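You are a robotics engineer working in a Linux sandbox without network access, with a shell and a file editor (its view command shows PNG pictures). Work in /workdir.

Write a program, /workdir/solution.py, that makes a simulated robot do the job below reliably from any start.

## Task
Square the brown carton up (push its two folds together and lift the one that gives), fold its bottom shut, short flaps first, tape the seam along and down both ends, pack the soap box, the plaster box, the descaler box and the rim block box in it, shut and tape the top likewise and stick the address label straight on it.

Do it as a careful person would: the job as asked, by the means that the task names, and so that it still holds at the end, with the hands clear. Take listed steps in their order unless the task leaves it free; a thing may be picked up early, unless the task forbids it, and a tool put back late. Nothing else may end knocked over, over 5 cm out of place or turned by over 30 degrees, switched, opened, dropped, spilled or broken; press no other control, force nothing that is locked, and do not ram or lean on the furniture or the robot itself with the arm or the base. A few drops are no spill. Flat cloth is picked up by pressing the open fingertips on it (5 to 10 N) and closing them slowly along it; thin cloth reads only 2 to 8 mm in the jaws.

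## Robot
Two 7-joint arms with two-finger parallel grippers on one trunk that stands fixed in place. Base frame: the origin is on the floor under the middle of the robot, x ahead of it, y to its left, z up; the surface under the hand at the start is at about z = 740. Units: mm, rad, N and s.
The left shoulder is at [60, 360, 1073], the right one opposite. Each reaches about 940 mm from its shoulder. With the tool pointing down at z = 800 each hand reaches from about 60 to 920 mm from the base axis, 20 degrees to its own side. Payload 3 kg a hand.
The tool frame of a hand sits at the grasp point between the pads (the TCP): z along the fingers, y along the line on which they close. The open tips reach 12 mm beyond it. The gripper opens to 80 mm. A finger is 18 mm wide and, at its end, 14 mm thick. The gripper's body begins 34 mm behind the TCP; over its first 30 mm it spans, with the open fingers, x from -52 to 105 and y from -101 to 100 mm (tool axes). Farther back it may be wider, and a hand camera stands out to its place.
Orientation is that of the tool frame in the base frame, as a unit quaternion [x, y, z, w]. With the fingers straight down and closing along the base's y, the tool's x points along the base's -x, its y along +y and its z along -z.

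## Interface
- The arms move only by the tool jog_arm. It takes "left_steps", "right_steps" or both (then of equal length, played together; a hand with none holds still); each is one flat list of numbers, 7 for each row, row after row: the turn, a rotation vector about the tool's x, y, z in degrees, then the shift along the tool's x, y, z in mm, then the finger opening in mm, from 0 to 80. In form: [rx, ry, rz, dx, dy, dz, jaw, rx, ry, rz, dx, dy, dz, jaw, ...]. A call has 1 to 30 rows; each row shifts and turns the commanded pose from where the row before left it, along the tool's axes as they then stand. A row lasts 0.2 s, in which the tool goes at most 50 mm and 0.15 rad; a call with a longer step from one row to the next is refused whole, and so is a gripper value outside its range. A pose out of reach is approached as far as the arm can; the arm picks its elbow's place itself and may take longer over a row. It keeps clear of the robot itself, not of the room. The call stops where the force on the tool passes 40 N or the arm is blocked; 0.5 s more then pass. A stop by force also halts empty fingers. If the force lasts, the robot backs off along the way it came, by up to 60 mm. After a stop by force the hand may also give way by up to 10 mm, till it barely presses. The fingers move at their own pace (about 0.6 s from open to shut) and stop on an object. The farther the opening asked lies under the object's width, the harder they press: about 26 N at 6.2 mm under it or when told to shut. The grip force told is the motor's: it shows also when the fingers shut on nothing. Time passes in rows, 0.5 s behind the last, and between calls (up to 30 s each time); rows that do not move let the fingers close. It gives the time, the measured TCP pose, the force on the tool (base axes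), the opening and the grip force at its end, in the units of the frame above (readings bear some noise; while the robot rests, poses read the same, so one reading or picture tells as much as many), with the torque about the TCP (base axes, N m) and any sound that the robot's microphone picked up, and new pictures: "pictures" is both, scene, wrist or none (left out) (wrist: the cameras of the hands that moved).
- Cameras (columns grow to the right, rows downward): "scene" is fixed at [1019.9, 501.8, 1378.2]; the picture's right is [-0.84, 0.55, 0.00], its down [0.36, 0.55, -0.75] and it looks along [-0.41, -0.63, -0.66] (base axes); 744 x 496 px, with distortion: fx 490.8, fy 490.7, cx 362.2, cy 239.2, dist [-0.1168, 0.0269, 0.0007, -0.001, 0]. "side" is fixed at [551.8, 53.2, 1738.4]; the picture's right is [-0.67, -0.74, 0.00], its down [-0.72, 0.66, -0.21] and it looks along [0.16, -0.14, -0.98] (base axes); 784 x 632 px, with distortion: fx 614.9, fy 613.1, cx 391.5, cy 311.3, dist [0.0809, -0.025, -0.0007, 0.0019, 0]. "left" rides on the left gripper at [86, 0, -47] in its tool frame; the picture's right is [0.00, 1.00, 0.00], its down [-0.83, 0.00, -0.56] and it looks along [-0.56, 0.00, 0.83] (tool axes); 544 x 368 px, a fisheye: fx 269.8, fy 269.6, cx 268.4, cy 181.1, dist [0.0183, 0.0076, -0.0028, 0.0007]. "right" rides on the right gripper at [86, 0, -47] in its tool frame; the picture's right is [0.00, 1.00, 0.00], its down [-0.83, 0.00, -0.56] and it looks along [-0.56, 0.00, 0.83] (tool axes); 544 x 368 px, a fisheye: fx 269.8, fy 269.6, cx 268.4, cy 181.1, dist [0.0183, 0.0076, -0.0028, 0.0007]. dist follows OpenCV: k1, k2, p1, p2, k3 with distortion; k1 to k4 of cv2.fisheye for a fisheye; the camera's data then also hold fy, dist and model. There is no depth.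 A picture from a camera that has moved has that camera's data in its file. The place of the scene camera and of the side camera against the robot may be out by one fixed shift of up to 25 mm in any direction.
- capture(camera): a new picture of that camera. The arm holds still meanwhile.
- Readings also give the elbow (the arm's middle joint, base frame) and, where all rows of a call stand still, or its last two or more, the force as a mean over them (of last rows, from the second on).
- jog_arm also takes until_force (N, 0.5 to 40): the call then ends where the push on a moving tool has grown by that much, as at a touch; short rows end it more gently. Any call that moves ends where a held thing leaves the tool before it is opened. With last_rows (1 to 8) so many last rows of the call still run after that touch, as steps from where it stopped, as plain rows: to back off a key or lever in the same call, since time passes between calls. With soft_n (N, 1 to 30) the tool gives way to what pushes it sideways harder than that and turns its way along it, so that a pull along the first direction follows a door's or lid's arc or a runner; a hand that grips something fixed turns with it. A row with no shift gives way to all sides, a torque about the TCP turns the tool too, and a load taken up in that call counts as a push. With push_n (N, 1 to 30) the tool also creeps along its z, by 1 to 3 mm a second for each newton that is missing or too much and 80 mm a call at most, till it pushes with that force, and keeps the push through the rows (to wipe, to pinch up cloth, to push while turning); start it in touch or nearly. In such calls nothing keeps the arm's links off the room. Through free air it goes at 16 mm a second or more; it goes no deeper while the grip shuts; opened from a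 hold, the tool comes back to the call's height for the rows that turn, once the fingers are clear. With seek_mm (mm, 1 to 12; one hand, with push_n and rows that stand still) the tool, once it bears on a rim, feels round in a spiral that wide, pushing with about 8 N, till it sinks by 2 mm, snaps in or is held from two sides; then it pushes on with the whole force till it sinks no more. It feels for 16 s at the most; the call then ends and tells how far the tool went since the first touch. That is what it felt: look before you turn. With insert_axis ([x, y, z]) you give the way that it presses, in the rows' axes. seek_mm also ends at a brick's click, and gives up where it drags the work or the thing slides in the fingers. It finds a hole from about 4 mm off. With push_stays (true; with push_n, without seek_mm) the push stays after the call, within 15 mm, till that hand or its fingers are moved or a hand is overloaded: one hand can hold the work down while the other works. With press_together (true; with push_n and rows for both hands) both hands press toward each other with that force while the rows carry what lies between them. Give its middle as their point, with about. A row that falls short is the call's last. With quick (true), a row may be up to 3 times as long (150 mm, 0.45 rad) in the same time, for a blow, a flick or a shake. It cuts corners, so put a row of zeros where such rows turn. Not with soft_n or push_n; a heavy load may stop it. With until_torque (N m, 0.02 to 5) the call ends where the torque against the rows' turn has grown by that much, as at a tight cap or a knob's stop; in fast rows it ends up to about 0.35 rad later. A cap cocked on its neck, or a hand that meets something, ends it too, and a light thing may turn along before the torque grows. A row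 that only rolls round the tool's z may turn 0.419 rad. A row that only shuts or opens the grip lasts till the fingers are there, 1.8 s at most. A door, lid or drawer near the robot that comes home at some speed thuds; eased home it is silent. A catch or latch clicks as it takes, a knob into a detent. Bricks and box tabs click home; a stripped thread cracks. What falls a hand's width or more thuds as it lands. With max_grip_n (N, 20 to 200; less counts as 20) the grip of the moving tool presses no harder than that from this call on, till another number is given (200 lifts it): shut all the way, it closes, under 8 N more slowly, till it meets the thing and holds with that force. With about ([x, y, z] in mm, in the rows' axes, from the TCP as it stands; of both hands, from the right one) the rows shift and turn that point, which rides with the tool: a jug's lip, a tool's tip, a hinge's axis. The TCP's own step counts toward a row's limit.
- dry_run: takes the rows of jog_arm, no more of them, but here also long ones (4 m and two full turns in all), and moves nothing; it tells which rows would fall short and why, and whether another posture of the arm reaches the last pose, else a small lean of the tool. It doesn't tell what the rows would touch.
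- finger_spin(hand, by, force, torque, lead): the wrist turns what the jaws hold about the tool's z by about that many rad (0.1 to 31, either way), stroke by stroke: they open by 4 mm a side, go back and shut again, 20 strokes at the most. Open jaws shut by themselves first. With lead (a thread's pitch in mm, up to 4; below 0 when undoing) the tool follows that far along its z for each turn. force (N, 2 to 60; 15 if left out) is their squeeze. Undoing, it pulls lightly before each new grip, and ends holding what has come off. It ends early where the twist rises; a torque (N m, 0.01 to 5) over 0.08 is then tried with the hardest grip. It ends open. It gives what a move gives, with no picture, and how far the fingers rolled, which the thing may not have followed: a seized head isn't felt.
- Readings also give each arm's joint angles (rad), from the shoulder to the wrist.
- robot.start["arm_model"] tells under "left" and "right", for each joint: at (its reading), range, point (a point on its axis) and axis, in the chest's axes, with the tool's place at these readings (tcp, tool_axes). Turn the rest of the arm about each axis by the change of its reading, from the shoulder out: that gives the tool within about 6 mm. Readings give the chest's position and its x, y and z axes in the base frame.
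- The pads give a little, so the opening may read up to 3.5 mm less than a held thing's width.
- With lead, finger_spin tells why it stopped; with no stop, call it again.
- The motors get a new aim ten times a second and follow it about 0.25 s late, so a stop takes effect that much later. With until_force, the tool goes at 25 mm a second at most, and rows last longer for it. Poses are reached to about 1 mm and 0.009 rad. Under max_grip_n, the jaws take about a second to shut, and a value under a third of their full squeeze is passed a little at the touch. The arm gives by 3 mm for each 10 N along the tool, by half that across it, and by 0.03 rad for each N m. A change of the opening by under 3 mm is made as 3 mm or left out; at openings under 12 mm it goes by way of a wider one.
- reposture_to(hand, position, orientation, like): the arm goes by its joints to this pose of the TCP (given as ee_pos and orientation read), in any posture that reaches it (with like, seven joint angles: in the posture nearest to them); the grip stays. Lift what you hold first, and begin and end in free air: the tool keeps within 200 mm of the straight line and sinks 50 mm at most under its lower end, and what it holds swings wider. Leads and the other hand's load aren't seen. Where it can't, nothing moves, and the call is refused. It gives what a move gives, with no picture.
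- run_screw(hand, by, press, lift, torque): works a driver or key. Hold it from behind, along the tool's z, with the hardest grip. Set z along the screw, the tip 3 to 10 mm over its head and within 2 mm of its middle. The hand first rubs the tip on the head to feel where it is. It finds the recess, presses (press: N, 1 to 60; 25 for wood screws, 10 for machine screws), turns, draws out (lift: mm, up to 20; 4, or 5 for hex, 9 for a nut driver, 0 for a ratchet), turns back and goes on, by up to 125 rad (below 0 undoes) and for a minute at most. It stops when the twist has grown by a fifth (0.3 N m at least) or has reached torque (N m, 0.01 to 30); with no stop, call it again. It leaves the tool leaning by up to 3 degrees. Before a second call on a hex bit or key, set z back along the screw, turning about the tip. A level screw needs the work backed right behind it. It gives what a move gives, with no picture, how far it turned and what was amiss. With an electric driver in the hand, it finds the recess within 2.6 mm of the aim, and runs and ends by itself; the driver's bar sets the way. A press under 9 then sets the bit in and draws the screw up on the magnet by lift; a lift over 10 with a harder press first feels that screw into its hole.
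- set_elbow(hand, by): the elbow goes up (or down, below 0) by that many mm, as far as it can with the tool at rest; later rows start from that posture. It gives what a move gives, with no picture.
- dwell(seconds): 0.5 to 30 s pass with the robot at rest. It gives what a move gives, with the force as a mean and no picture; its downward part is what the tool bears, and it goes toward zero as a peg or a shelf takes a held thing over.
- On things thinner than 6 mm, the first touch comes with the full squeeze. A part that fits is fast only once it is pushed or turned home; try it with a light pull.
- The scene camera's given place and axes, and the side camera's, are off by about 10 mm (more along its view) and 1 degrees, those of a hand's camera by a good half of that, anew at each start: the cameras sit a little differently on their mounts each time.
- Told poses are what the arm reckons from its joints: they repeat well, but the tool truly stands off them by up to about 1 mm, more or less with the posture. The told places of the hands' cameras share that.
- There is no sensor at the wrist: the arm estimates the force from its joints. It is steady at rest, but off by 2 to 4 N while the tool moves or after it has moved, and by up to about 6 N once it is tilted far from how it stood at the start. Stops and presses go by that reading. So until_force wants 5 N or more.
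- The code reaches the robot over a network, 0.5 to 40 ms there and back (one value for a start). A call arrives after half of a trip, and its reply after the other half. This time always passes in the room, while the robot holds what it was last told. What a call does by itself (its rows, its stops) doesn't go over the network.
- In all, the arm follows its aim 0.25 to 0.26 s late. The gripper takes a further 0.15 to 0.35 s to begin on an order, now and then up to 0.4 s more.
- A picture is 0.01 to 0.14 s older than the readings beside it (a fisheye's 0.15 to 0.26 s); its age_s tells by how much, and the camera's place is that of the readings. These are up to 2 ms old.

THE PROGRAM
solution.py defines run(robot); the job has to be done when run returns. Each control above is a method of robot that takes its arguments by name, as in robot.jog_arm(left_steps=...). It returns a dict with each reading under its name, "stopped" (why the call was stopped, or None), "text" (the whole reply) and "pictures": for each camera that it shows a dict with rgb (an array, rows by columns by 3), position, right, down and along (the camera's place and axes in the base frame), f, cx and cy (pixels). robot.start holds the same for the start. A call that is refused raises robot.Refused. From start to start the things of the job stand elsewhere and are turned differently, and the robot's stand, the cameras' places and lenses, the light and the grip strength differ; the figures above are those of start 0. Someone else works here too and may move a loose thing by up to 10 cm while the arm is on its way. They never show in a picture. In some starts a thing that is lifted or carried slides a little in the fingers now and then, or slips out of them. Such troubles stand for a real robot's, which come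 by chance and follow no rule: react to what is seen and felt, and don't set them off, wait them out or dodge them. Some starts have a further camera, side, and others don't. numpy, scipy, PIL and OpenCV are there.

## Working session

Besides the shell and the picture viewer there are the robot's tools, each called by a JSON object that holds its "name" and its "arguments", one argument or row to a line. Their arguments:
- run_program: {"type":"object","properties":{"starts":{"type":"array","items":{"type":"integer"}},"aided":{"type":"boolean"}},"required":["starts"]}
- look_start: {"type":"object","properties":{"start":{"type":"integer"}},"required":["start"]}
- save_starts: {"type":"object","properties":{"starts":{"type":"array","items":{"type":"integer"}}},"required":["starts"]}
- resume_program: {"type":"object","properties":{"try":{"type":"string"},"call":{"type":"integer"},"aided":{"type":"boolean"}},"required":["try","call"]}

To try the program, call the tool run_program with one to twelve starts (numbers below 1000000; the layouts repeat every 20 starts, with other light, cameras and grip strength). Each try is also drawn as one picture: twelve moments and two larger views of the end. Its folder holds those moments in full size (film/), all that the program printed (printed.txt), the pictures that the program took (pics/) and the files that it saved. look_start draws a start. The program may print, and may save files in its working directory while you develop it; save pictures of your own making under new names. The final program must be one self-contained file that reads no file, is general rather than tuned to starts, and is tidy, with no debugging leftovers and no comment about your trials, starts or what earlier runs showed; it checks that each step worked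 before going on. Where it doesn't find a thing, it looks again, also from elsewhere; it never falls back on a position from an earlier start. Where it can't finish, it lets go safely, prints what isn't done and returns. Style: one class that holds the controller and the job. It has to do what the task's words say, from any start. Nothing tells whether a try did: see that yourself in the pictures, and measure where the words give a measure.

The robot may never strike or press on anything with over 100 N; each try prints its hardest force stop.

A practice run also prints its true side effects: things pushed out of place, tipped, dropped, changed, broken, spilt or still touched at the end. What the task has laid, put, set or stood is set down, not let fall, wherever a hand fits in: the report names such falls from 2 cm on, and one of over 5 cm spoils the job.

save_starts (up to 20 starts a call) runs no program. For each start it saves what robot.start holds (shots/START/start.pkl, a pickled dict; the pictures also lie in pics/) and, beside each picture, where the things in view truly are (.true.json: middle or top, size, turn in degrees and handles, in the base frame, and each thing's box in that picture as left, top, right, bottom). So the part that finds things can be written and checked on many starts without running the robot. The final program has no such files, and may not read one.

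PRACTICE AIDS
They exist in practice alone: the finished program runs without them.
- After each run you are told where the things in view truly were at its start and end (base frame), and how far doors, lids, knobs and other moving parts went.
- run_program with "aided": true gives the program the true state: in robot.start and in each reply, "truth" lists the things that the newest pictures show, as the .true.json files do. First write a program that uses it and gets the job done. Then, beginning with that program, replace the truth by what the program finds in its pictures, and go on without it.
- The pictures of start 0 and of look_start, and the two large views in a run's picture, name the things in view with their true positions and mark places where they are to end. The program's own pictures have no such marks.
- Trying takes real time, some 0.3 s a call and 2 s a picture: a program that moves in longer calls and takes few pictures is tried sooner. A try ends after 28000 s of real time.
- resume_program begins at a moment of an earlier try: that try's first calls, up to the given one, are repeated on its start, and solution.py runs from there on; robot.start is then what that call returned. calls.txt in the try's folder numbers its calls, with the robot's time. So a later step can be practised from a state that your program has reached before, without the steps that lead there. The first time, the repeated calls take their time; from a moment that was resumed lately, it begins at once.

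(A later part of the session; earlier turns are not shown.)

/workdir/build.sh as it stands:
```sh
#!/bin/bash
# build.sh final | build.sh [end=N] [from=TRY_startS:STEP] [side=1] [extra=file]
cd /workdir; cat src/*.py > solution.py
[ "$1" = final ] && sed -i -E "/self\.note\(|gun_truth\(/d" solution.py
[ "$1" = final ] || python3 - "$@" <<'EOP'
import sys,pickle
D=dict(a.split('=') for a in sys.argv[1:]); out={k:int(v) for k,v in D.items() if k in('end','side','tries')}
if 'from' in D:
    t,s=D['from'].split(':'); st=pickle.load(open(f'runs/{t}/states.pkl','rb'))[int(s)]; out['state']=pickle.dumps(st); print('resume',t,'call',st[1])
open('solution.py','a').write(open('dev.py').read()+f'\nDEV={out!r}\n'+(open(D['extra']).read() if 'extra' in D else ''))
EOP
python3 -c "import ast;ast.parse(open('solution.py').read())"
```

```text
Trouble: stopped in row 29 (right hand): the held thing left the tool; the commanded pose is now the measured one
The job is done.

start 421: the program ran to its end; ended at 1019 s after 479 calls; force stops 0; side effects: none; picture: runs/126_start421/film.png
truly, at the start (base frame, mm): brown carton middle [718.0, -209.0, 742.0], turned -72.0 degrees; soap box middle [816.0, 4.0, 755.0], turned -110.0 degrees; brown carton inside top [675.0, -223.0, 828.0], turned -72.0 degrees; plaster box middle [777.0, 166.0, 753.0], turned -106.0 degrees; descaler box middle [682.0, 33.0, 757.0], turned -87.0 degrees; rim block box middle [655.0, 186.0, 756.0], turned -81.0 degrees; address label middle [916.0, 106.0, 815.0], turned -103.0 degrees; brown carton left bottom flap middle [621.0, -203.0, 749.0], turned to 0.0 degrees (shut 90.0, open 0.0); brown carton front bottom flap middle [628.0, -238.0, 742.0], turned to 0.0 degrees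 (shut 90.0, open 0.0); brown carton left wall middle [707.0, -176.0, 749.0], turned to 2.0 degrees (shut 90.0, open 0.0); label feeder middle [942.0, 100.0, 777.0], turned -103.0 degrees; brown carton back bottom flap middle [679.0, -400.0, 752.0], turned to 0.0 degrees (shut 90.0, open 0.0)
truly, at the end (base frame, mm): brown carton middle [709.0, -99.0, 792.0], turned -18.0 degrees; soap box middle [673.0, -206.0, 818.0], turned -109.0 degrees; brown carton inside top [683.0, -182.0, 748.0], turned -18.0 degrees; plaster box middle [671.0, -207.0, 790.0], turned -109.0 degrees; descaler box middle [670.0, -206.0, 760.0], turned -109.0 degrees; rim block box middle [760.0, -233.0, 763.0], turned -108.0 degrees; address label middle [696.0, -140.0, 845.0], turned -108.0 degrees; brown carton back top flap middle [671.0, -224.0, 843.0], turned to 90.2 degrees (shut 90.0, open 0.0); brown carton back wall middle [658.0, -265.0, 792.0], turned to 90.6 degrees (shut 90.0, open 0.0); brown carton front top flap middle [696.0, -140.0, 843.0], turned to 90.2 degrees (shut 90.0, open 0.0); brown carton left top flap middle [608.0, -158.0, 839.0], turned to 90.0 degrees (shut 90.0, open 0.0); brown carton right top flap middle [758.0, -206.0, 839.0], turned to 90.0 degrees (shut 90.0, open 0.0); brown carton left wall middle [567.0, -145.0, 792.0], turned to 89.4 degrees (shut 90.0, open 0.0); brown carton back bottom flap middle [671.0, -224.0, 742.0], turned to 90.0 degrees (shut 90.0, open 0.0); brown carton right wall middle [799.0, -219.0, 792.0], turned to 89.4 degrees (shut 90.0, open 0.0); red tape gun middle [789.0, -589.0, 769.0], turned 11.0 degrees
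truly, parts that move: brown carton left bottom flap turns from 90 (shut) to 0 (open) degrees: 0 at the start, 0 to 130.9 on the way, 89.7 at the end; brown carton front bottom flap turns from 90 (shut) to 0 (open) degrees: 0 at the start, -0.8 to 90.3 on the way, 90 at the end; brown carton left wall turns from 90 (shut) to 0 (open) degrees: 2 at the start, 2 to 126.5 on the way, 89.4 at the end; brown carton back bottom flap turns from 90 (shut) to 0 (open) degrees: 0 at the start, -1.5 to 90.3 on the way, 90 at the end; brown carton back wall turns from 90 (shut) to 0 (open) degrees: 178 at the start, 53.5 to 178 on the way, 90.6 at the end; brown carton back top flap turns from 90 (shut) to 0 (open) degrees: 0 at the start, -1.5 to 90.3 on the way, 90.2 at the end; brown carton left top flap turns from 90 (shut) to 0 (open) degrees: 0 at the start, 0 to 137.9 on the way, 90 at the end; brown carton front top flap turns from 90 (shut) to 0 (open) degrees: 0 at the start, -0.9 to 90.3 on the way, 90.2 at the end
The job is done.

start 422: the program ran to its end; ended at 1066 s after 505 calls; force stops 0; side effects: none; picture: runs/126_start422/film.png
truly, at the start (base frame, mm): brown carton middle [685.0, -168.0, 742.0], turned -74.0 degrees; soap box middle [763.0, 38.0, 755.0], turned -92.0 degrees; brown carton inside top [642.0, -181.0, 828.0], turned -74.0 degrees; plaster box middle [769.0, 169.0, 753.0], turned -94.0 degrees; descaler box middle [665.0, 27.0, 757.0], turned -92.0 degrees; rim block box middle [687.0, 199.0, 756.0], turned -78.0 degrees; address label middle [855.0, 139.0, 815.0], turned -94.0 degrees; brown carton front bottom flap middle [594.0, -194.0, 742.0], turned to 0.0 degrees (shut 90.0, open 0.0); brown carton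 left bottom flap middle [588.0, -160.0, 749.0], turned to 0.0 degrees (shut 90.0, open 0.0); brown carton back bottom flap middle [642.0, -358.0, 752.0], turned to 0.0 degrees (shut 90.0, open 0.0); brown carton right bottom flap middle [655.0, -390.0, 745.0], turned to -0.0 degrees (shut 90.0, open 0.0); brown carton left wall middle [675.0, -135.0, 749.0], turned to 2.0 degrees (shut 90.0, open 0.0); brown carton back wall middle [732.0, -332.0, 752.0], turned to 178.0 degrees (shut 90.0, open 0.0); brown carton right wall middle [742.0, -366.0, 745.0], turned to 2.0 degrees (shut 90.0, open 0.0); brown carton left top flap middle [761.0, -110.0, 749.0], turned to 0.0 degrees (shut 90.0, open 0.0); brown carton front top flap middle [775.0, -142.0, 742.0], turned to 0.0 degrees (shut 90.0, open 0.0)
truly, at the end (base frame, mm): brown carton middle [701.0, -97.0, 792.0], turned -19.0 degrees; soap box middle [666.0, -206.0, 818.0], turned -110.0 degrees; brown carton inside top [672.0, -179.0, 748.0], turned -19.0 degrees; plaster box middle [666.0, -205.0, 790.0], turned -110.0 degrees; descaler box middle [665.0, -205.0, 760.0], turned -110.0 degrees; rim block box middle [745.0, -235.0, 763.0], turned -110.0 degrees; address label middle [691.0, -140.0, 845.0], turned -109.0 degrees; brown carton back top flap middle [664.0, -222.0, 843.0], turned to 90.2 degrees (shut 90.0, open 0.0); brown carton back wall middle [649.0, -263.0, 792.0], turned to 92.3 degrees (shut 90.0, open 0.0); brown carton front top flap middle [686.0, -138.0, 843.0], turned to 90.3 degrees (shut 90.0, open 0.0); brown carton left top flap middle [601.0, -153.0, 839.0], turned to 90.0 degrees (shut 90.0, open 0.0); brown carton right top flap middle [749.0, -208.0, 839.0], turned to 90.0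 degrees (shut 90.0, open 0.0); brown carton left wall middle [560.0, -140.0, 792.0], turned to 87.7 degrees (shut 90.0, open 0.0); brown carton back bottom flap middle [664.0, -222.0, 742.0], turned to 90.0 degrees (shut 90.0, open 0.0); brown carton right wall middle [790.0, -221.0, 792.0], turned to 87.7 degrees (shut 90.0, open 0.0); red tape gun middle [794.0, -584.0, 769.0], turned 10.0 degrees
truly, parts that move: brown carton front bottom flap turns from 90 (shut) to 0 (open) degrees: 0 at the start, -0.8 to 90.3 on the way, 90 at the end; brown carton left bottom flap turns from 90 (shut) to 0 (open) degrees: 0 at the start, 0 to 127.4 on the way, 89.7 at the end; brown carton back bottom flap turns from 90 (shut) to 0 (open) degrees: 0 at the start, -1.4 to 90.3 on the way, 90 at the end; brown carton right bottom flap turns from 90 (shut) to 0 (open) degrees: -0 at the start, -0 to 137 on the way, 89.7 at the end; brown carton left wall turns from 90 (shut) to 0 (open) degrees: 2 at the start, 2 to 126.6 on the way, 87.7 at the end; brown carton back wall turns from 90 (shut) to 0 (open) degrees: 178 at the start, 53.4 to 178 on the way, 92.3 at the end; brown carton right wall turns from 90 (shut) to 0 (open) degrees: 2 at the start, 2 to 126.6 on the way, 87.7 at the end; brown carton left top flap turns from 90 (shut) to 0 (open) degrees: 0 at the start, 0 to 135 on the way, 90 at the end
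Trouble: stopped in row 4 (left hand): the held thing left the tool; the commanded pose is now the measured one
Trouble: stopped in row 9 (left hand): the held thing left the tool; the commanded pose is now the measured one
The job is done.

start 423: the program ran to its end; ended at 1034 s after 485 calls; force stops 0; side effects: none; picture: runs/126_start423/film.png
truly, at the start (base frame, mm): brown carton middle [738.0, -201.0, 742.0], turned -91.0 degrees; soap box middle [785.0, 3.0, 755.0], turned -68.0 degrees; brown carton inside top [693.0, -201.0, 828.0], turned -91.0 degrees; plaster box middle [767.0, 138.0, 753.0], turned -103.0 degrees; descaler box middle [666.0, 27.0, 757.0], turned -90.0 degrees; rim block box middle [640.0, 200.0, 756.0], turned -115.0 degrees; address label middle [895.0, 99.0, 815.0], turned -88.0 degrees; brown carton back bottom flap middle [641.0, -370.0, 752.0], turned to 0.0 degrees (shut 90.0, open 0.0); brown carton right bottom flap middle [644.0, -405.0, 745.0], turned to -0.0 degrees (shut 90.0, open 0.0); brown carton front bottom flap middle [644.0, -200.0, 742.0], turned to 0.0 degrees (shut 90.0, open 0.0); brown carton back wall middle [734.0, -371.0, 752.0], turned to 178.0 degrees (shut 90.0, open 0.0); brown carton left bottom flap middle [648.0, -165.0, 749.0], turned to 0.0 degrees (shut 90.0, open 0.0); brown carton right wall middle [734.0, -407.0, 745.0], turned to 2.0 degrees (shut 90.0, open 0.0); brown carton left wall middle [738.0, -166.0, 749.0], turned to 2.0 degrees (shut 90.0, open 0.0); brown carton back top flap middle [828.0, -373.0, 752.0], turned to 0.0 degrees (shut 90.0, open 0.0); brown carton right top flap middle [824.0, -408.0, 745.0], turned to -0.0 degrees (shut 90.0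, open 0.0)
truly, at the end (base frame, mm): brown carton middle [708.0, -100.0, 792.0], turned -19.0 degrees; soap box middle [670.0, -206.0, 818.0], turned -109.0 degrees; brown carton inside top [680.0, -182.0, 748.0], turned -19.0 degrees; plaster box middle [669.0, -208.0, 790.0], turned -109.0 degrees; descaler box middle [668.0, -206.0, 760.0], turned -109.0 degrees; rim block box middle [754.0, -235.0, 763.0], turned -110.0 degrees; address label middle [695.0, -141.0, 845.0], turned -109.0 degrees; brown carton back top flap middle [667.0, -224.0, 843.0], turned to 90.2 degrees (shut 90.0, open 0.0); brown carton back wall middle [653.0, -264.0, 792.0], turned to 90.7 degrees (shut 90.0, open 0.0); brown carton front top flap middle [694.0, -140.0, 843.0], turned to 90.2 degrees (shut 90.0, open 0.0); brown carton left top flap middle [606.0, -156.0, 839.0], turned to 90.0 degrees (shut 90.0, open 0.0); brown carton right top flap middle [755.0, -208.0, 839.0], turned to 90.0 degrees (shut 90.0, open 0.0); brown carton left wall middle [565.0, -143.0, 792.0], turned to 89.3 degrees (shut 90.0, open 0.0); brown carton back bottom flap middle [667.0, -224.0, 742.0], turned to 90.0 degrees (shut 90.0, open 0.0); brown carton right wall middle [796.0, -222.0, 792.0], turned to 89.3 degrees (shut 90.0, open 0.0); red tape gun middle [784.0, -584.0, 769.0], turned 12.0 degrees
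truly, parts that move: brown carton back bottom flap turns from 90 (shut) to 0 (open) degrees: 0 at the start, -1 to 90.3 on the way, 90 at the end; brown carton right bottom flap turns from 90 (shut) to 0 (open) degrees: -0 at the start, -0 to 134.7 on the way, 89.7 at the end; brown carton front bottom flap turns from 90 (shut) to 0 (open) degrees: 0 at the start, 0 to 90.3 on the way, 90 at the end; brown carton back wall turns from 90 (shut) to 0 (open) degrees: 178 at the start, 53.3 to 178 on the way, 90.7 at the end; brown carton left bottom flap turns from 90 (shut) to 0 (open) degrees: 0 at the start, 0 to 127.8 on the way, 89.7 at the end; brown carton right wall turns from 90 (shut) to 0 (open) degrees: 2 at the start, 2 to 126.7 on the way, 89.3 at the end; brown carton left wall turns from 90 (shut) to 0 (open) degrees: 2 at the start, 2 to 126.7 on the way, 89.3 at the end; brown carton back top flap turns from 90 (shut) to 0 (open) degrees: 0 at the start, -1.3 to 90.3 on the way, 90.2 at the end
The job is done.

start 424: the program ran to its end; ended at 1009 s after 475 calls; force stops 0; side effects: none; picture: runs/126_start424/film.png
truly, at the start (base frame, mm): brown carton middle [705.0, -167.0, 742.0], turned -78.0 degrees; soap box middle [725.0, 38.0, 755.0], turned -60.0 degrees; brown carton inside top [661.0, -176.0, 828.0], turned -78.0 degrees; plaster box middle [792.0, 183.0, 753.0], turned -109.0 degrees; descaler box middle [621.0, 26.0, 757.0], turned -116.0 degrees; rim block box middle [675.0, 163.0, 756.0], turned -75.0 degrees; address label middle [895.0, 44.0, 815.0], turned -108.0 degrees; brown carton front bottom flap middle [613.0, -186.0, 742.0], turned to 0.0 degrees (shut 90.0, open 0.0); brown carton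 left bottom flap middle [609.0, -151.0, 749.0], turned to 0.0 degrees (shut 90.0, open 0.0); brown carton back bottom flap middle [649.0, -353.0, 752.0], turned to 0.0 degrees (shut 90.0, open 0.0); brown carton right bottom flap middle [660.0, -386.0, 745.0], turned to -0.0 degrees (shut 90.0, open 0.0); brown carton left wall middle [697.0, -132.0, 749.0], turned to 2.0 degrees (shut 90.0, open 0.0); brown carton back wall middle [741.0, -333.0, 752.0], turned to 178.0 degrees (shut 90.0, open 0.0); brown carton left top flap middle [785.0, -113.0, 749.0], turned to 0.0 degrees (shut 90.0, open 0.0); brown carton front top flap middle [796.0, -147.0, 742.0], turned to 0.0 degrees (shut 90.0, open 0.0); brown carton back top flap middle [832.0, -313.0, 752.0], turned to 0.0 degrees (shut 90.0, open 0.0)
truly, at the end (base frame, mm): brown carton middle [701.0, -103.0, 792.0], turned -19.0 degrees; soap box middle [665.0, -209.0, 818.0], turned -109.0 degrees; brown carton inside top [672.0, -185.0, 748.0], turned -19.0 degrees; plaster box middle [666.0, -210.0, 790.0], turned -109.0 degrees; descaler box middle [665.0, -212.0, 760.0], turned -109.0 degrees; rim block box middle [744.0, -239.0, 763.0], turned -109.0 degrees; address label middle [693.0, -145.0, 845.0], turned -109.0 degrees; brown carton back top flap middle [664.0, -228.0, 843.0], turned to 90.2 degrees (shut 90.0, open 0.0); brown carton back wall middle [650.0, -269.0, 792.0], turned to 92.2 degrees (shut 90.0, open 0.0); brown carton front top flap middle [687.0, -144.0, 843.0], turned to 90.3 degrees (shut 90.0, open 0.0); brown carton left top flap middle [601.0, -159.0, 839.0], turned to 90.0 degrees (shut 90.0, open 0.0); brown carton right top flap middle [749.0, -213.0, 839.0], turned to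 90.0 degrees (shut 90.0, open 0.0); brown carton left wall middle [560.0, -147.0, 792.0], turned to 87.8 degrees (shut 90.0, open 0.0); brown carton back bottom flap middle [664.0, -228.0, 742.0], turned to 90.0 degrees (shut 90.0, open 0.0); brown carton right wall middle [791.0, -225.0, 792.0], turned to 87.8 degrees (shut 90.0, open 0.0); red tape gun middle [790.0, -589.0, 769.0], turned 10.0 degrees
truly, parts that move: brown carton front bottom flap turns from 90 (shut) to 0 (open) degrees: 0 at the start, -1.1 to 90.3 on the way, 90 at the end; brown carton left bottom flap turns from 90 (shut) to 0 (open) degrees: 0 at the start, 0 to 128.3 on the way, 89.7 at the end; brown carton back bottom flap turns from 90 (shut) to 0 (open) degrees: 0 at the start, -1.7 to 90.3 on the way, 90 at the end; brown carton right bottom flap turns from 90 (shut) to 0 (open) degrees: -0 at the start, -0 to 137.9 on the way, 89.7 at the end; brown carton left wall turns from 90 (shut) to 0 (open) degrees: 2 at the start, 2 to 126.4 on the way, 87.8 at the end; brown carton back wall turns from 90 (shut) to 0 (open) degrees: 178 at the start, 53.6 to 178 on the way, 92.2 at the end; brown carton left top flap turns from 90 (shut) to 0 (open) degrees: 0 at the start, 0 to 134.9 on the way, 90 at the end; brown carton front top flap turns from 90 (shut) to 0 (open) degrees: 0 at the start, -1.5 to 90.3 on the way, 90.3 at the end
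Trouble: stopped in row 6 (right hand): the held thing left the tool; the commanded pose is now the measured one
The job is done.

start 425: the program ran to its end; ended at 1039 s after 482 calls; force stops 0; side effects: none; picture: runs/126_start425/film.png
truly, at the start (base frame, mm): brown carton middle [751.0, -165.0, 742.0], turned -107.0 degrees; soap box middle [765.0, 46.0, 755.0], turned -81.0 degrees; brown carton inside top [708.0, -152.0, 828.0], turned -107.0 degrees; plaster box middle [757.0, 210.0, 753.0], turned -95.0 degrees; descaler box middle [644.0, 52.0, 757.0], turned -124.0 degrees; rim block box middle [666.0, 182.0, 756.0], turned -79.0 degrees; address label middle [883.0, 73.0, 815.0], turned -61.0 degrees; brown carton back bottom flap middle [612.0, -300.0, 752.0], turned to 0.0 degrees (shut 90.0, open 0.0); brown carton right bottom flap middle [605.0, -334.0, 745.0], turned to -0.0 degrees (shut 90.0, open 0.0); brown carton front bottom flap middle [661.0, -137.0, 742.0], turned to 0.0 degrees (shut 90.0, open 0.0); brown carton left bottom flap middle [675.0, -105.0, 749.0], turned to 0.0 degrees (shut 90.0, open 0.0); brown carton back wall middle [702.0, -327.0, 752.0], turned to 178.0 degrees (shut 90.0, open 0.0); brown carton right wall middle [691.0, -361.0, 745.0], turned to 2.0 degrees (shut 90.0, open 0.0); label feeder middle [905.0, 86.0, 777.0], turned -61.0 degrees; brown carton left wall middle [761.0, -131.0, 749.0], turned to 2.0 degrees (shut 90.0, open 0.0); brown carton back top flap middle [791.0, -354.0, 752.0], turned to 0.0 degrees (shut 90.0, open 0.0)
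truly, at the end (base frame, mm): brown carton middle [706.0, -98.0, 792.0], turned -20.0 degrees; soap box middle [668.0, -204.0, 818.0], turned -110.0 degrees; brown carton inside top [676.0, -179.0, 748.0], turned -20.0 degrees; plaster box middle [666.0, -203.0, 790.0], turned -110.0 degrees; descaler box middle [665.0, -204.0, 760.0], turned -110.0 degrees; rim block box middle [747.0, -235.0, 763.0], turned -110.0 degrees; address label middle [694.0, -137.0, 845.0], turned -110.0 degrees; brown carton back top flap middle [666.0, -222.0, 843.0], turned to 90.2 degrees (shut 90.0, open 0.0); brown carton back wall middle [651.0, -262.0, 792.0], turned to 91.8 degrees (shut 90.0, open 0.0); brown carton front top flap middle [691.0, -138.0, 843.0], turned to 90.3 degrees (shut 90.0, open 0.0); brown carton left top flap middle [605.0, -152.0, 839.0], turned to 90.0 degrees (shut 90.0, open 0.0); brown carton right top flap middle [752.0, -208.0, 839.0], turned to 90.0 degrees (shut 90.0, open 0.0); brown carton left wall middle [564.0, -138.0, 792.0], turned to 88.2 degrees (shut 90.0, open 0.0); brown carton back bottom flap middle [666.0, -222.0, 742.0], turned to 90.0 degrees (shut 90.0, open 0.0); brown carton right wall middle [793.0, -222.0, 792.0], turned to 88.2 degrees (shut 90.0, open 0.0); red tape gun middle [786.0, -582.0, 769.0], turned 11.0 degrees
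truly, parts that move: brown carton back bottom flap turns from 90 (shut) to 0 (open) degrees: 0 at the start, -1.3 to 90.3 on the way, 90 at the end; brown carton right bottom flap turns from 90 (shut) to 0 (open) degrees: -0 at the start, -0 to 137.3 on the way, 89.7 at the end; brown carton front bottom flap turns from 90 (shut) to 0 (open) degrees: 0 at the start, -0.3 to 90.3 on the way, 90 at the end; brown carton left bottom flap turns from 90 (shut) to 0 (open) degrees: 0 at the start, 0 to 127.8 on the way, 89.7 at the end; brown carton back wall turns from 90 (shut) to 0 (open) degrees: 178 at the start, 53.3 to 178 on the way, 91.8 at the end; brown carton right wall turns from 90 (shut) to 0 (open) degrees: 2 at the start, 2 to 126.7 on the way, 88.2 at the end; brown carton left wall turns from 90 (shut) to 0 (open) degrees: 2 at the start, 2 to 126.7 on the way, 88.2 at the end; brown carton back top flap turns from 90 (shut) to 0 (open) degrees: 0 at the start, -2 to 90.3 on the way, 90.2 at the end
The job is done.

start 426: the program ran to its end; ended at 1128 s after 524 calls; force stops 0; side effects: none; picture: runs/126_start426/film.png
truly, at the start (base frame, mm): brown carton middle [759.0, -212.0, 742.0], turned -95.0 degrees; soap box middle [704.0, 48.0, 755.0], turned -94.0 degrees; brown carton inside top [715.0, -208.0, 828.0], turned -95.0 degrees; plaster box middle [789.0, 116.0, 753.0], turned -88.0 degrees; descaler box middle [613.0, 24.0, 757.0], turned -91.0 degrees; rim block box middle [670.0, 204.0, 756.0], turned -65.0 degrees; address label middle [897.0, 140.0, 815.0], turned -66.0 degrees; brown carton back bottom flap middle [650.0, -372.0, 752.0], turned to 0.0 degrees (shut 90.0, open 0.0); brown carton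 right bottom flap middle [650.0, -408.0, 745.0], turned to -0.0 degrees (shut 90.0, open 0.0); brown carton front bottom flap middle [666.0, -203.0, 742.0], turned to 0.0 degrees (shut 90.0, open 0.0); brown carton left bottom flap middle [673.0, -169.0, 749.0], turned to 0.0 degrees (shut 90.0, open 0.0); brown carton back wall middle [743.0, -381.0, 752.0], turned to 178.0 degrees (shut 90.0, open 0.0); brown carton right wall middle [740.0, -416.0, 745.0], turned to 2.0 degrees (shut 90.0, open 0.0); brown carton left wall middle [762.0, -177.0, 749.0], turned to 2.0 degrees (shut 90.0, open 0.0); brown carton back top flap middle [836.0, -390.0, 752.0], turned to 0.0 degrees (shut 90.0, open 0.0)
truly, at the end (base frame, mm): brown carton middle [701.0, -99.0, 792.0], turned -20.0 degrees; soap box middle [664.0, -203.0, 818.0], turned -109.0 degrees; brown carton inside top [672.0, -180.0, 748.0], turned -20.0 degrees; plaster box middle [663.0, -205.0, 790.0], turned -109.0 degrees; descaler box middle [663.0, -204.0, 760.0], turned -109.0 degrees; rim block box middle [749.0, -235.0, 763.0], turned -110.0 degrees; address label middle [688.0, -140.0, 845.0], turned -108.0 degrees; brown carton back top flap middle [662.0, -223.0, 843.0], turned to 90.2 degrees (shut 90.0, open 0.0); brown carton back wall middle [648.0, -264.0, 792.0], turned to 91.8 degrees (shut 90.0, open 0.0); brown carton front top flap middle [686.0, -139.0, 843.0], turned to 90.2 degrees (shut 90.0, open 0.0); brown carton left top flap middle [600.0, -154.0, 839.0], turned to 90.0 degrees (shut 90.0, open 0.0); brown carton right top flap middle [748.0, -209.0, 839.0], turned to 90.0 degrees (shut 90.0, open 0.0); brown carton left wall middle [559.0, -141.0, 792.0], turned to 88.2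 degrees (shut 90.0, open 0.0); brown carton back bottom flap middle [662.0, -223.0, 742.0], turned to 90.0 degrees (shut 90.0, open 0.0); brown carton right wall middle [789.0, -222.0, 792.0], turned to 88.2 degrees (shut 90.0, open 0.0); red tape gun middle [783.0, -586.0, 769.0], turned 10.0 degrees
truly, parts that move: brown carton back bottom flap turns from 90 (shut) to 0 (open) degrees: 0 at the start, -1.8 to 90.3 on the way, 90 at the end; brown carton right bottom flap turns from 90 (shut) to 0 (open) degrees: -0 at the start, -0.1 to 137 on the way, 89.7 at the end; brown carton front bottom flap turns from 90 (shut) to 0 (open) degrees: 0 at the start, -0.8 to 90.3 on the way, 90 at the end; brown carton left bottom flap turns from 90 (shut) to 0 (open) degrees: 0 at the start, 0 to 126.8 on the way, 89.7 at the end; brown carton back wall turns from 90 (shut) to 0 (open) degrees: 178 at the start, 53.7 to 178 on the way, 91.8 at the end; brown carton right wall turns from 90 (shut) to 0 (open) degrees: 2 at the start, 2 to 126.3 on the way, 88.2 at the end; brown carton left wall turns from 90 (shut) to 0 (open) degrees: 2 at the start, 2 to 126.3 on the way, 88.2 at the end; brown carton back top flap turns from 90 (shut) to 0 (open) degrees: 0 at the start, -4.1 to 90.3 on the way, 90.2 at the end
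Trouble: stopped in row 6 (left hand): the held thing left the tool; the commanded pose is now the measured one
The job is done.

start 427: the program ran to its end; ended at 1054 s after 495 calls; force stops 0; side effects: none; picture: runs/126_start427/film.png
truly, at the start (base frame, mm): brown carton middle [737.0, -208.0, 742.0], turned -106.0 degrees; soap box middle [791.0, 51.0, 755.0], turned -98.0 degrees; brown carton inside top [694.0, -196.0, 828.0], turned -106.0 degrees; plaster box middle [790.0, 188.0, 753.0], turned -75.0 degrees; descaler box middle [669.0, 31.0, 757.0], turned -85.0 degrees; rim block box middle [675.0, 164.0, 756.0], turned -102.0 degrees; address label middle [912.0, 109.0, 815.0], turned -54.0 degrees; brown carton back bottom flap middle [599.0, -345.0, 752.0], turned to 0.0 degrees (shut 90.0, open 0.0); brown carton back wall middle [690.0, -372.0, 752.0], turned to 178.0 degrees (shut 90.0, open 0.0); brown carton front bottom flap middle [647.0, -182.0, 742.0], turned to 0.0 degrees (shut 90.0, open 0.0); brown carton left bottom flap middle [661.0, -150.0, 749.0], turned to 0.0 degrees (shut 90.0, open 0.0); brown carton back top flap middle [780.0, -398.0, 752.0], turned to 0.0 degrees (shut 90.0, open 0.0); label feeder middle [933.0, 124.0, 777.0], turned -54.0 degrees; brown carton left wall middle [747.0, -175.0, 749.0], turned to 2.0 degrees (shut 90.0, open 0.0)
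truly, at the end (base frame, mm): brown carton middle [703.0, -101.0, 792.0], turned -19.0 degrees; soap box middle [665.0, -207.0, 818.0], turned -110.0 degrees; brown carton inside top [674.0, -183.0, 748.0], turned -19.0 degrees; plaster box middle [664.0, -209.0, 790.0], turned -110.0 degrees; descaler box middle [666.0, -208.0, 760.0], turned -110.0 degrees; rim block box middle [749.0, -236.0, 763.0], turned -111.0 degrees; address label middle [689.0, -142.0, 845.0], turned -108.0 degrees; brown carton back top flap middle [662.0, -225.0, 843.0], turned to 90.2 degrees (shut 90.0, open 0.0); brown carton back wall middle [648.0, -266.0, 792.0], turned to 90.6 degrees (shut 90.0, open 0.0); brown carton front top flap middle [689.0, -142.0, 843.0], turned to 90.2 degrees (shut 90.0, open 0.0); brown carton left top flap middle [601.0, -157.0, 839.0], turned to 90.0 degrees (shut 90.0, open 0.0); brown carton right top flap middle [749.0, -210.0, 839.0], turned to 90.0 degrees (shut 90.0, open 0.0); brown carton left wall middle [560.0, -144.0, 792.0], turned to 89.4 degrees (shut 90.0, open 0.0); brown carton back bottom flap middle [662.0, -225.0, 742.0], turned to 90.0 degrees (shut 90.0, open 0.0); brown carton right wall middle [790.0, -223.0, 792.0], turned to 89.4 degrees (shut 90.0, open 0.0); red tape gun middle [790.0, -584.0, 769.0], turned 12.0 degrees
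truly, parts that move: brown carton back bottom flap turns from 90 (shut) to 0 (open) degrees: 0 at the start, -1 to 90.3 on the way, 90 at the end; brown carton back wall turns from 90 (shut) to 0 (open) degrees: 178 at the start, 53 to 178 on the way, 90.6 at the end; brown carton front bottom flap turns from 90 (shut) to 0 (open) degrees: 0 at the start, -0.3 to 90.3 on the way, 90 at the end; brown carton left bottom flap turns from 90 (shut) to 0 (open) degrees: 0 at the start, 0 to 126.5 on the way, 89.7 at the end; brown carton back top flap turns from 90 (shut) to 0 (open) degrees: 0 at the start, -1.5 to 90.3 on the way, 90.2 at the end; brown carton left wall turns from 90 (shut) to 0 (open) degrees: 2 at the start, 2 to 127 on the way, 89.4 at the end; brown carton front top flap turns from 90 (shut) to 0 (open) degrees: 0 at the start, -1.2 to 90.3 on the way, 90.2 at the end; brown carton left top flap turns from 90 (shut) to 0 (open) degrees: 0 at the start, 0 to 134.8 on the way, 90 at the end
Trouble: the plaster box is no longer there
The job is done.
```

```bash
cd /workdir; cp /tmp/a.png /tmp/c.png; python3 vf.py /tmp/a.png 126_start{408,409,420,421,422}; python3 vf.py /tmp/b.png 126_start42{3,4,5,6,7}; cmp solution.py final_125.py && echo same
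```

```text
126_start408 [('213', 1037), ('508', 952)]
126_start409 [('216', 1037), ('514', 951)]
126_start420 [('249', 1037), ('355', 1035), ('664', 951)]
126_start421 [('201', 1037), ('505', 952)]
126_start422 [('202', 1036), ('532', 951)]
126_start423 [('208', 1036), ('511', 951)]
126_start424 [('199', 1036), ('499', 952)]
126_start425 [('218', 1036), ('505', 952)]
126_start426 [('217', 1036), ('551', 952)]
126_start427 [('205', 1036), ('521', 952)]
same
```

View /tmp/a.png

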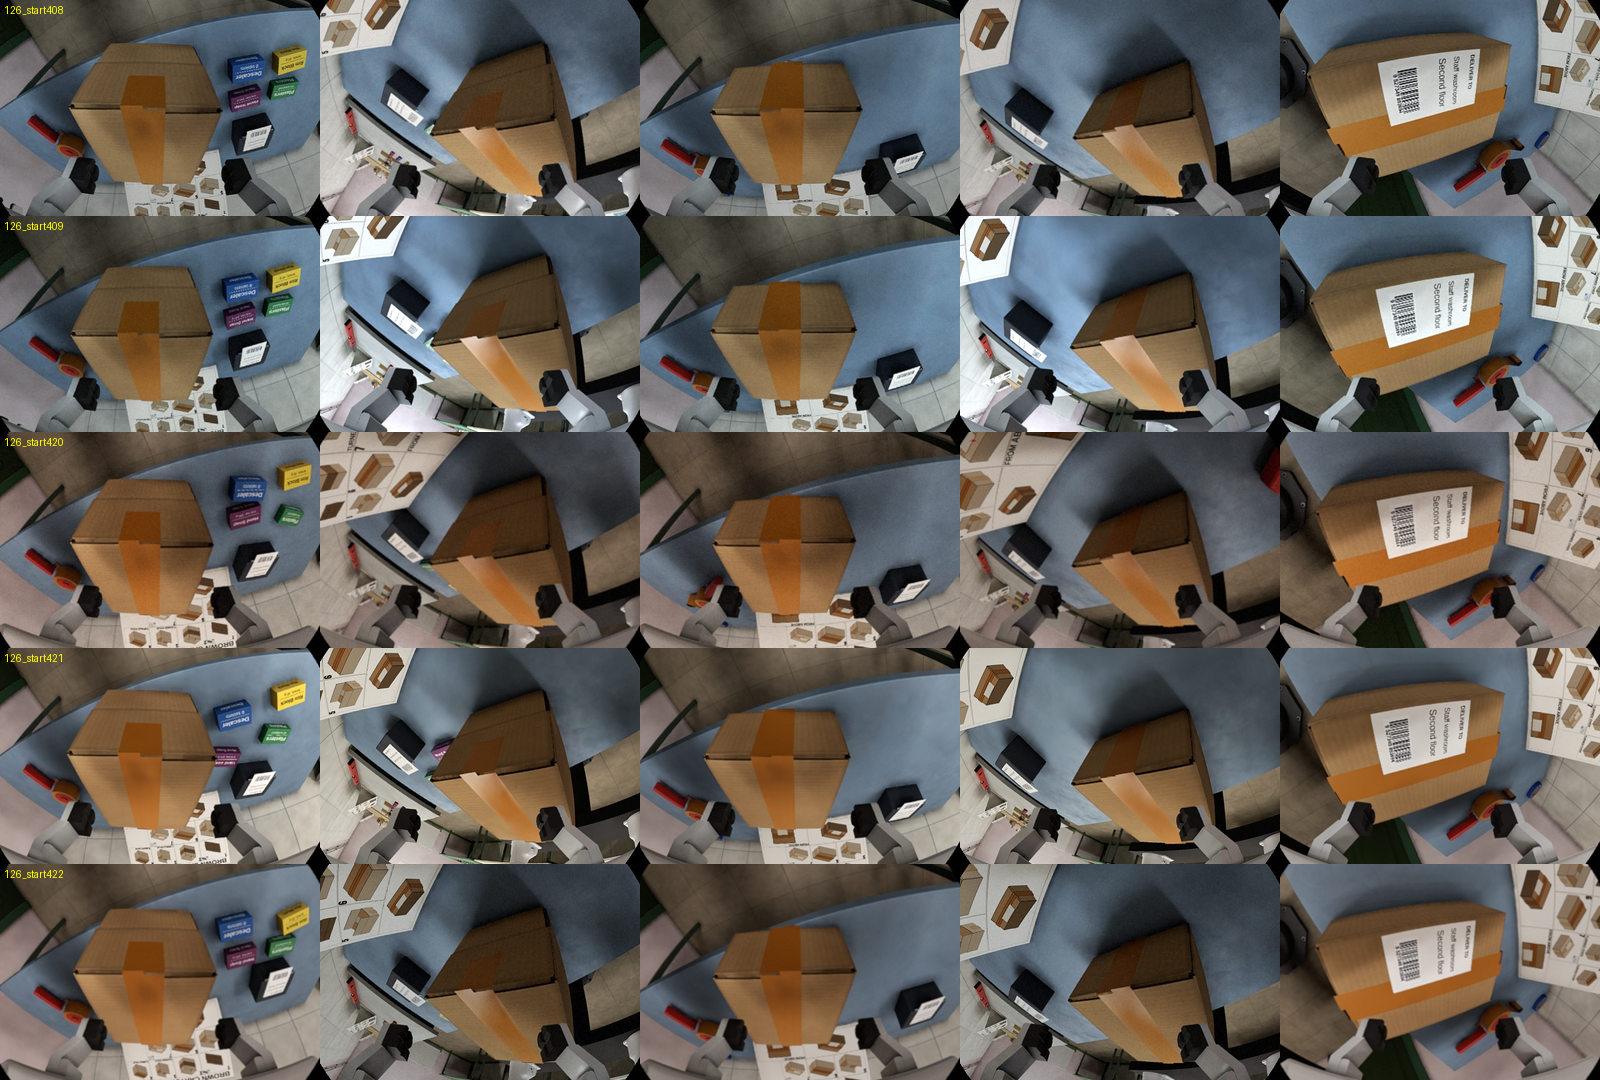

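View /tmp/b.png

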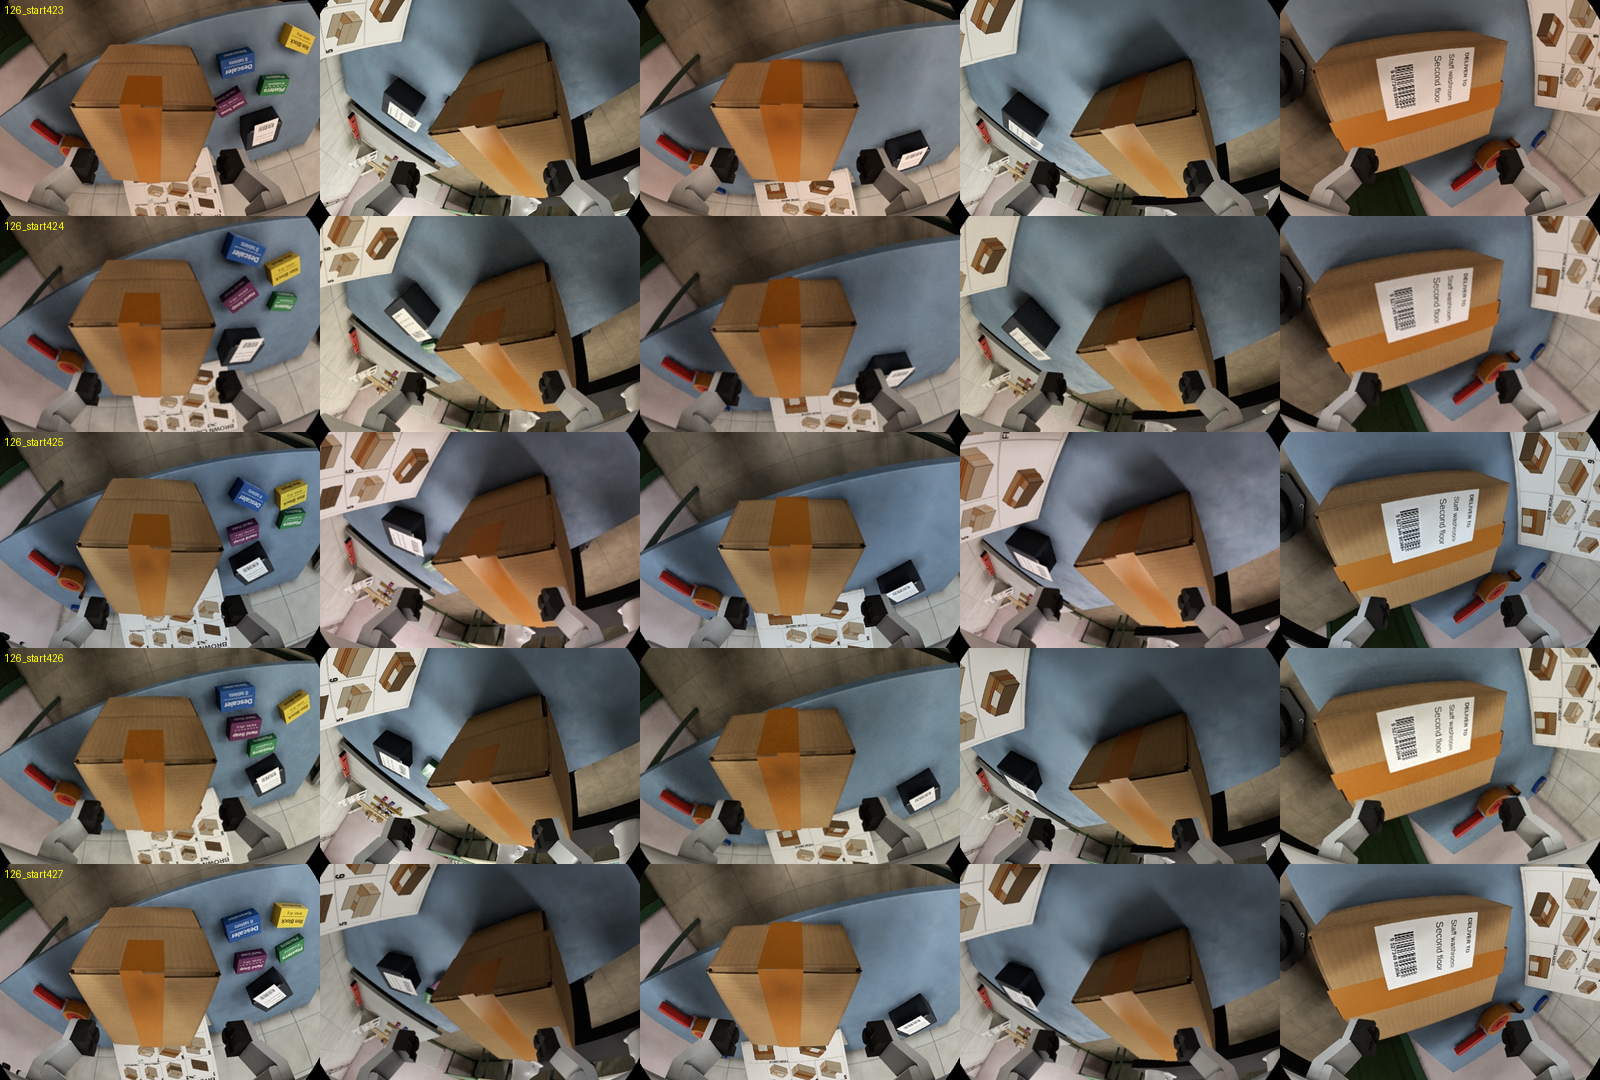

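View /tmp/c.png

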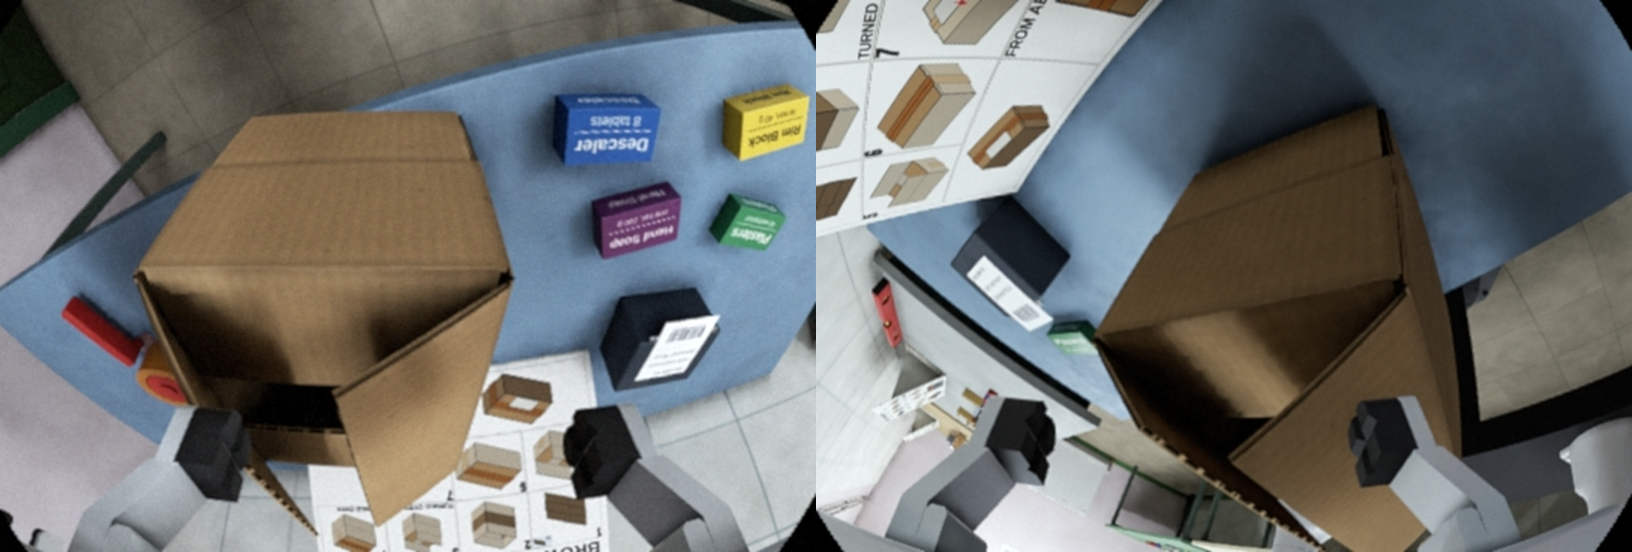

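```bash
cd /workdir && for r in runs/*_start{0,100,200,300,400,420}; do [ -f $r/printed.txt ] && { n=$(grep -c . $r/printed.txt); case $r in runs/09[1-9]*|runs/1*) echo "$r: $(grep -i 'trouble\|done' $r/printed.txt | cut -c1-90 | tr '\n' '|')";; esac; }; done; cat x7.py; cat gl.sh st.sh; sed -n 1,200p dev.py | head -90; ./build.sh end=4 tries=2 extra=x7.py
```

```text
runs/091_start100: Trouble: stopped in row 3 (right hand): the force on the tool passed its limit at 40 N (th|
runs/095_start200: Trouble: stopped in row 4 (left hand): the held thing left the tool; the commanded pose is|The job is done.|
runs/096_start200: 
runs/097_start200: 
runs/098_start200: 
runs/099_start200: 
runs/100_start200: 
runs/101_start200: 
runs/108_start300: Trouble: the tape does not cover the seam and both ends|Trouble: the carton is not where it should be|Trouble: stopped in row 1 (left hand): the held thing left the tool; the commanded pose is|Trouble: the label does not lie on the carton|Not done: stick the label on|
runs/110_start300: 
runs/113_start300: 
runs/116_start300: 
runs/119_start300: 
runs/120_start300: Trouble: stopped in row 26 (right hand): the held thing left the tool; the commanded pose |Trouble: a pose was out of reach|
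runs/121_start300: 
runs/122_start300: 
runs/123_start300: 
runs/125_start400: Trouble: the tape does not cover the seam and both ends|The job is done.|
runs/126_start420: Trouble: the tape does not cover the seam and both ends|Trouble: stopped in row 29 (right hand): the held thing left the tool; the commanded pose |The job is done.|
_roll=CartonJob.roll
def roll(s,*path,step=4):
    h=_roll(s,*path,step=step); pt=path[-1]
    if abs(pt[0])>115 and (step!=49 and abs(pt[0])!=156 or "rip" in h):
        T={t['name']:t for c in ('scene',) for t in s.robot.r.capture(camera=c).get('truth') or []}; NOW['n']+=1
        t=T.get('red tape gun')
        if t:
            centre,along,left=s.place(); B=np.c_[along,left,Z]
            C,H=(vec(*t['centre'])-centre)@B,(vec(*t['handles'][0])-centre)@B
            a=math.atan2(C[2]-H[2],C[0]-H[0])-math.atan2(17,88); ex,ey=vec(math.cos(a),0,math.sin(a)),vec(-math.sin(a),0,math.cos(a))
            w=T.get('brown carton back wall')
            log('   GUN aim',fm(pt),'believed',fm(s.roller()),'true',fm(C+141.5*ex-50.5*ey),'tilt',fm(-math.degrees(a)),'w',fm(s.pose('right')[2],1),'carton',fm((vec(*w['centre'])-centre)@along) if w else '',h[-20:])
    return h
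CartonJob.roll=roll
#!/bin/bash
grep -E "${2:-==|NOTE|TRUE|FAILED|heard|STOP| ! }" runs/$1/log.txt | sed 's/ TR .*//' | cut -c1-230
#!/bin/bash
# st.sh TRY_startS FROMSTEP TOSTEP [regex]: compact log of steps
awk "/^== $2 /{p=1} /^== $(($3+1)) /{p=0} p" /workdir/runs/$1/log.txt | grep -E "${4:-.}" | grep -vE "${X:-zzzz}" | sed -E 's/ q-?[0-9.]+,[-0-9.,]+//g; s/ [fklr]W(8[789]|9[0123])\b//g; s/ [fklr]T-?[0-3]\b//g; s/\.0\b//g; s/ fw=[-0-9,]+\/([-0-9]+)\/(8[89]|9[012])\b/ h\1/; s/ from [-0-9,]+//; s/ brown//; s/stopped in //; s/the force on the tool //; s/; the commanded pose[^|]*//; s/ TR\b//; s/^\[([0-9]+)\] [0-9]+s/\1/; s/:[0-9]{3,4} / /' | cut -c1-${W:-170}


# ======================= development harness (not part of the final file)
import sys, pickle, traceback
from PIL import Image, ImageDraw
LOG = open('log.txt', 'w'); TRUTH = {}; NOW = {'n': 0, 'k': 0}
def log(*a): print(*a, file=LOG, flush=True)
def fm(v, n=0): return ','.join(f'{x:.{n}f}' for x in np.ravel(v))
def caller():
    f = sys._getframe(2)
    while f.f_code.co_name in ('play', 'move', 'move_both', '<genexpr>', '<listcomp>', 'wait', 'look', 'call', 'fit'): f = f.f_back
    return f'{f.f_code.co_name}:{f.f_lineno}'
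def truth_line():
    T = {n: t for n, (t, k) in TRUTH.items() if k >= NOW['n'] - 1}
    k = lambda n: n[0].replace('b', 'k') + {'wall': 'W', 'bottom': 'B', 'top': 'T'}[n.split()[1]]
    s = ' '.join(sorted((f"{k(n)}{a['now']:.0f}" for n, a in T.items() if 'now' in a), key=lambda x: x[1] + x[0]))
    if 'carton' in T:
        c = T['carton']; s += f" fw={fm(c['centre'])}/{c['yaw']:.0f}/{c['tilt']}"
        if 'back wall' in T: s += ' c=' + fm((vec(*c['centre']) + T['back wall']['centre'])[:2] / 2, 1)
    return s
class Proxy:
    def __init__(s, robot): s.r = robot; s.start = robot.start; s.Refused = robot.Refused; s.job = None
    def __getattr__(s, name):
        def call(**k):
            r = getattr(s.r, name)(**k); NOW['n'] += 1
            if k.get('pictures') and DEV.get('side') and s.start.get('truth') is not None:
                r['truth'] = (r.get('truth') or []) + (s.r.capture(camera='side' if 'side' in s.start['pictures'] else 'scene').get('truth') or []); NOW['n'] += 1
            for t in r.get('truth') or []: TRUTH[t['name'].replace('brown carton ', '').replace('brown ', '')] = (t, NOW['n'])
            if 'clock' not in r or 'left_ee_pos' not in r: return r
            t = f"[{NOW['n']}] {r['clock']:.0f}s {caller()}" + (' STOP:' + r['stopped'][:110] if r['stopped'] else '')
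            for h in HANDS:
                if h + '_steps' in k or k.get('hand') == h:
                    t += f" |{h[0]} {fm(r[h + '_ee_pos'])} F{fm(r[h + '_ft_force'])} w{r[h + '_gripper_width']:.0f} q{fm(r[h + '_joint angles'], 1)}"
            extra = [l for l in r['text'].split('\n') if l and not l.startswith(('clock', 'left_', 'right_', 'left joints', 'right joints', 'chest', 'truth', 'stops so far', 'stopped'))]
            log(t + (' ! ' + ' | '.join(extra)[:200] if extra else '') + ' TR ' + truth_line())
            return r
        return call
real_fit = fit
def fit(model, guess, span, views, colour, scan=()):
    p, q = real_fit(model, guess, span, views, colour, scan); NOW['k'] += 1
    if not caller().startswith(('review', 'find_gun')): log(f"  FIT{NOW['k']} {caller()} {colour} {fm(p, 1)} q{q:.2f} from {fm(guess)}", *[f"{n}={fm(t['centre'])}/{t['yaw']}" for n, (t, k) in TRUTH.items() if k >= NOW['n'] - 1 and n in {'blue': ['descaler box'], 'green': ['plaster box'], 'yellow': ['rim block box'], 'purple': ['soap box'], 'red or orange': ['red tape gun'], 'white': ['address label']}.get(colour, [])], 'TR ' + truth_line() if colour == 'brown' else '')
    for i, v in enumerate(views[-3:] if sys._getframe(1).f_code.co_name not in ('review', '<listcomp>', 'find_gun') else []):
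        im = Image.fromarray(v.rgb); d = ImageDraw.Draw(im); _, px, n, sd = visible_edges(model(p), v)
        for a, s in zip(px, sd): d.point(tuple(a + .5), fill=(255, 0, 0) if s else (0, 255, 255))
        im.save(f"fit{NOW['k']:03d}_{i}.png")
    pickle.dump((guess, span, colour, [{k: x for k, x in vars(v).items() if k not in ('colours', 'edges', 'tints')} | {'ground': (log_colours(v) - v.colours)[0, 0]} for v in views]), open(f"fit{NOW['k']:03d}.pkl", 'wb'))
    return p, q
CartonJob.note = lambda s, *a: log('  NOTE', *[x if isinstance(x, str) else fm(x, 1) for x in a])
def gun_truth(job):
    if not DEV.get("side"): return
    for t in job.robot.r.capture(camera='scene').get('truth') or []:
        if t['name'] == 'red tape gun':
            p, R, _ = job.pose('right'); c, h = R.T @ (vec(*t['centre']) - p), R.T @ (vec(*t['handles'][0]) - p)
            log('  NOTE gun in tool: centre', fm(c, 1), 'handle', fm(h, 1), 'pitch', fm(math.degrees(math.atan2(c[2] - h[2], h[0] - c[0])), 1), 'yaw', t['yaw'], 'tilt', t['tilt'])
    NOW['n'] += 1
def run(robot):
    job = CartonJob(Proxy(robot)); states = {}; first = 0
    if 'state' in DEV:
        first, NOW['n'], state = pickle.loads(DEV['state']); vars(job).update(state); job.reply = robot.start
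    for i, (name, step, tries) in list(enumerate(job.steps()))[first:DEV.get('end', 99)]:
        log('==', i, name)
        try:
            if not job.attempt(step, min(tries, DEV.get('tries', 9))): raise RuntimeError('gave up')
        except Exception as e:
            log('FAILED', traceback.format_exc()[-700:] if not isinstance(e, RuntimeError) else e)
            break
        states[i + 1] = (i + 1, NOW['n'], pickle.loads(pickle.dumps({k: v for k, v in vars(job).items() if k not in ('robot', 'reply')})))
        pickle.dump(states, open('states.pkl', 'wb')); log('== done; resume step', i + 1, 'at call', NOW['n'])
    if 'after' in globals(): after(job)
    job.robot.capture(camera='scene')
```

```bash
cd /workdir && ./build.sh end=5 tries=2 side=1 extra=x7.py
```

```text
(no output)
```

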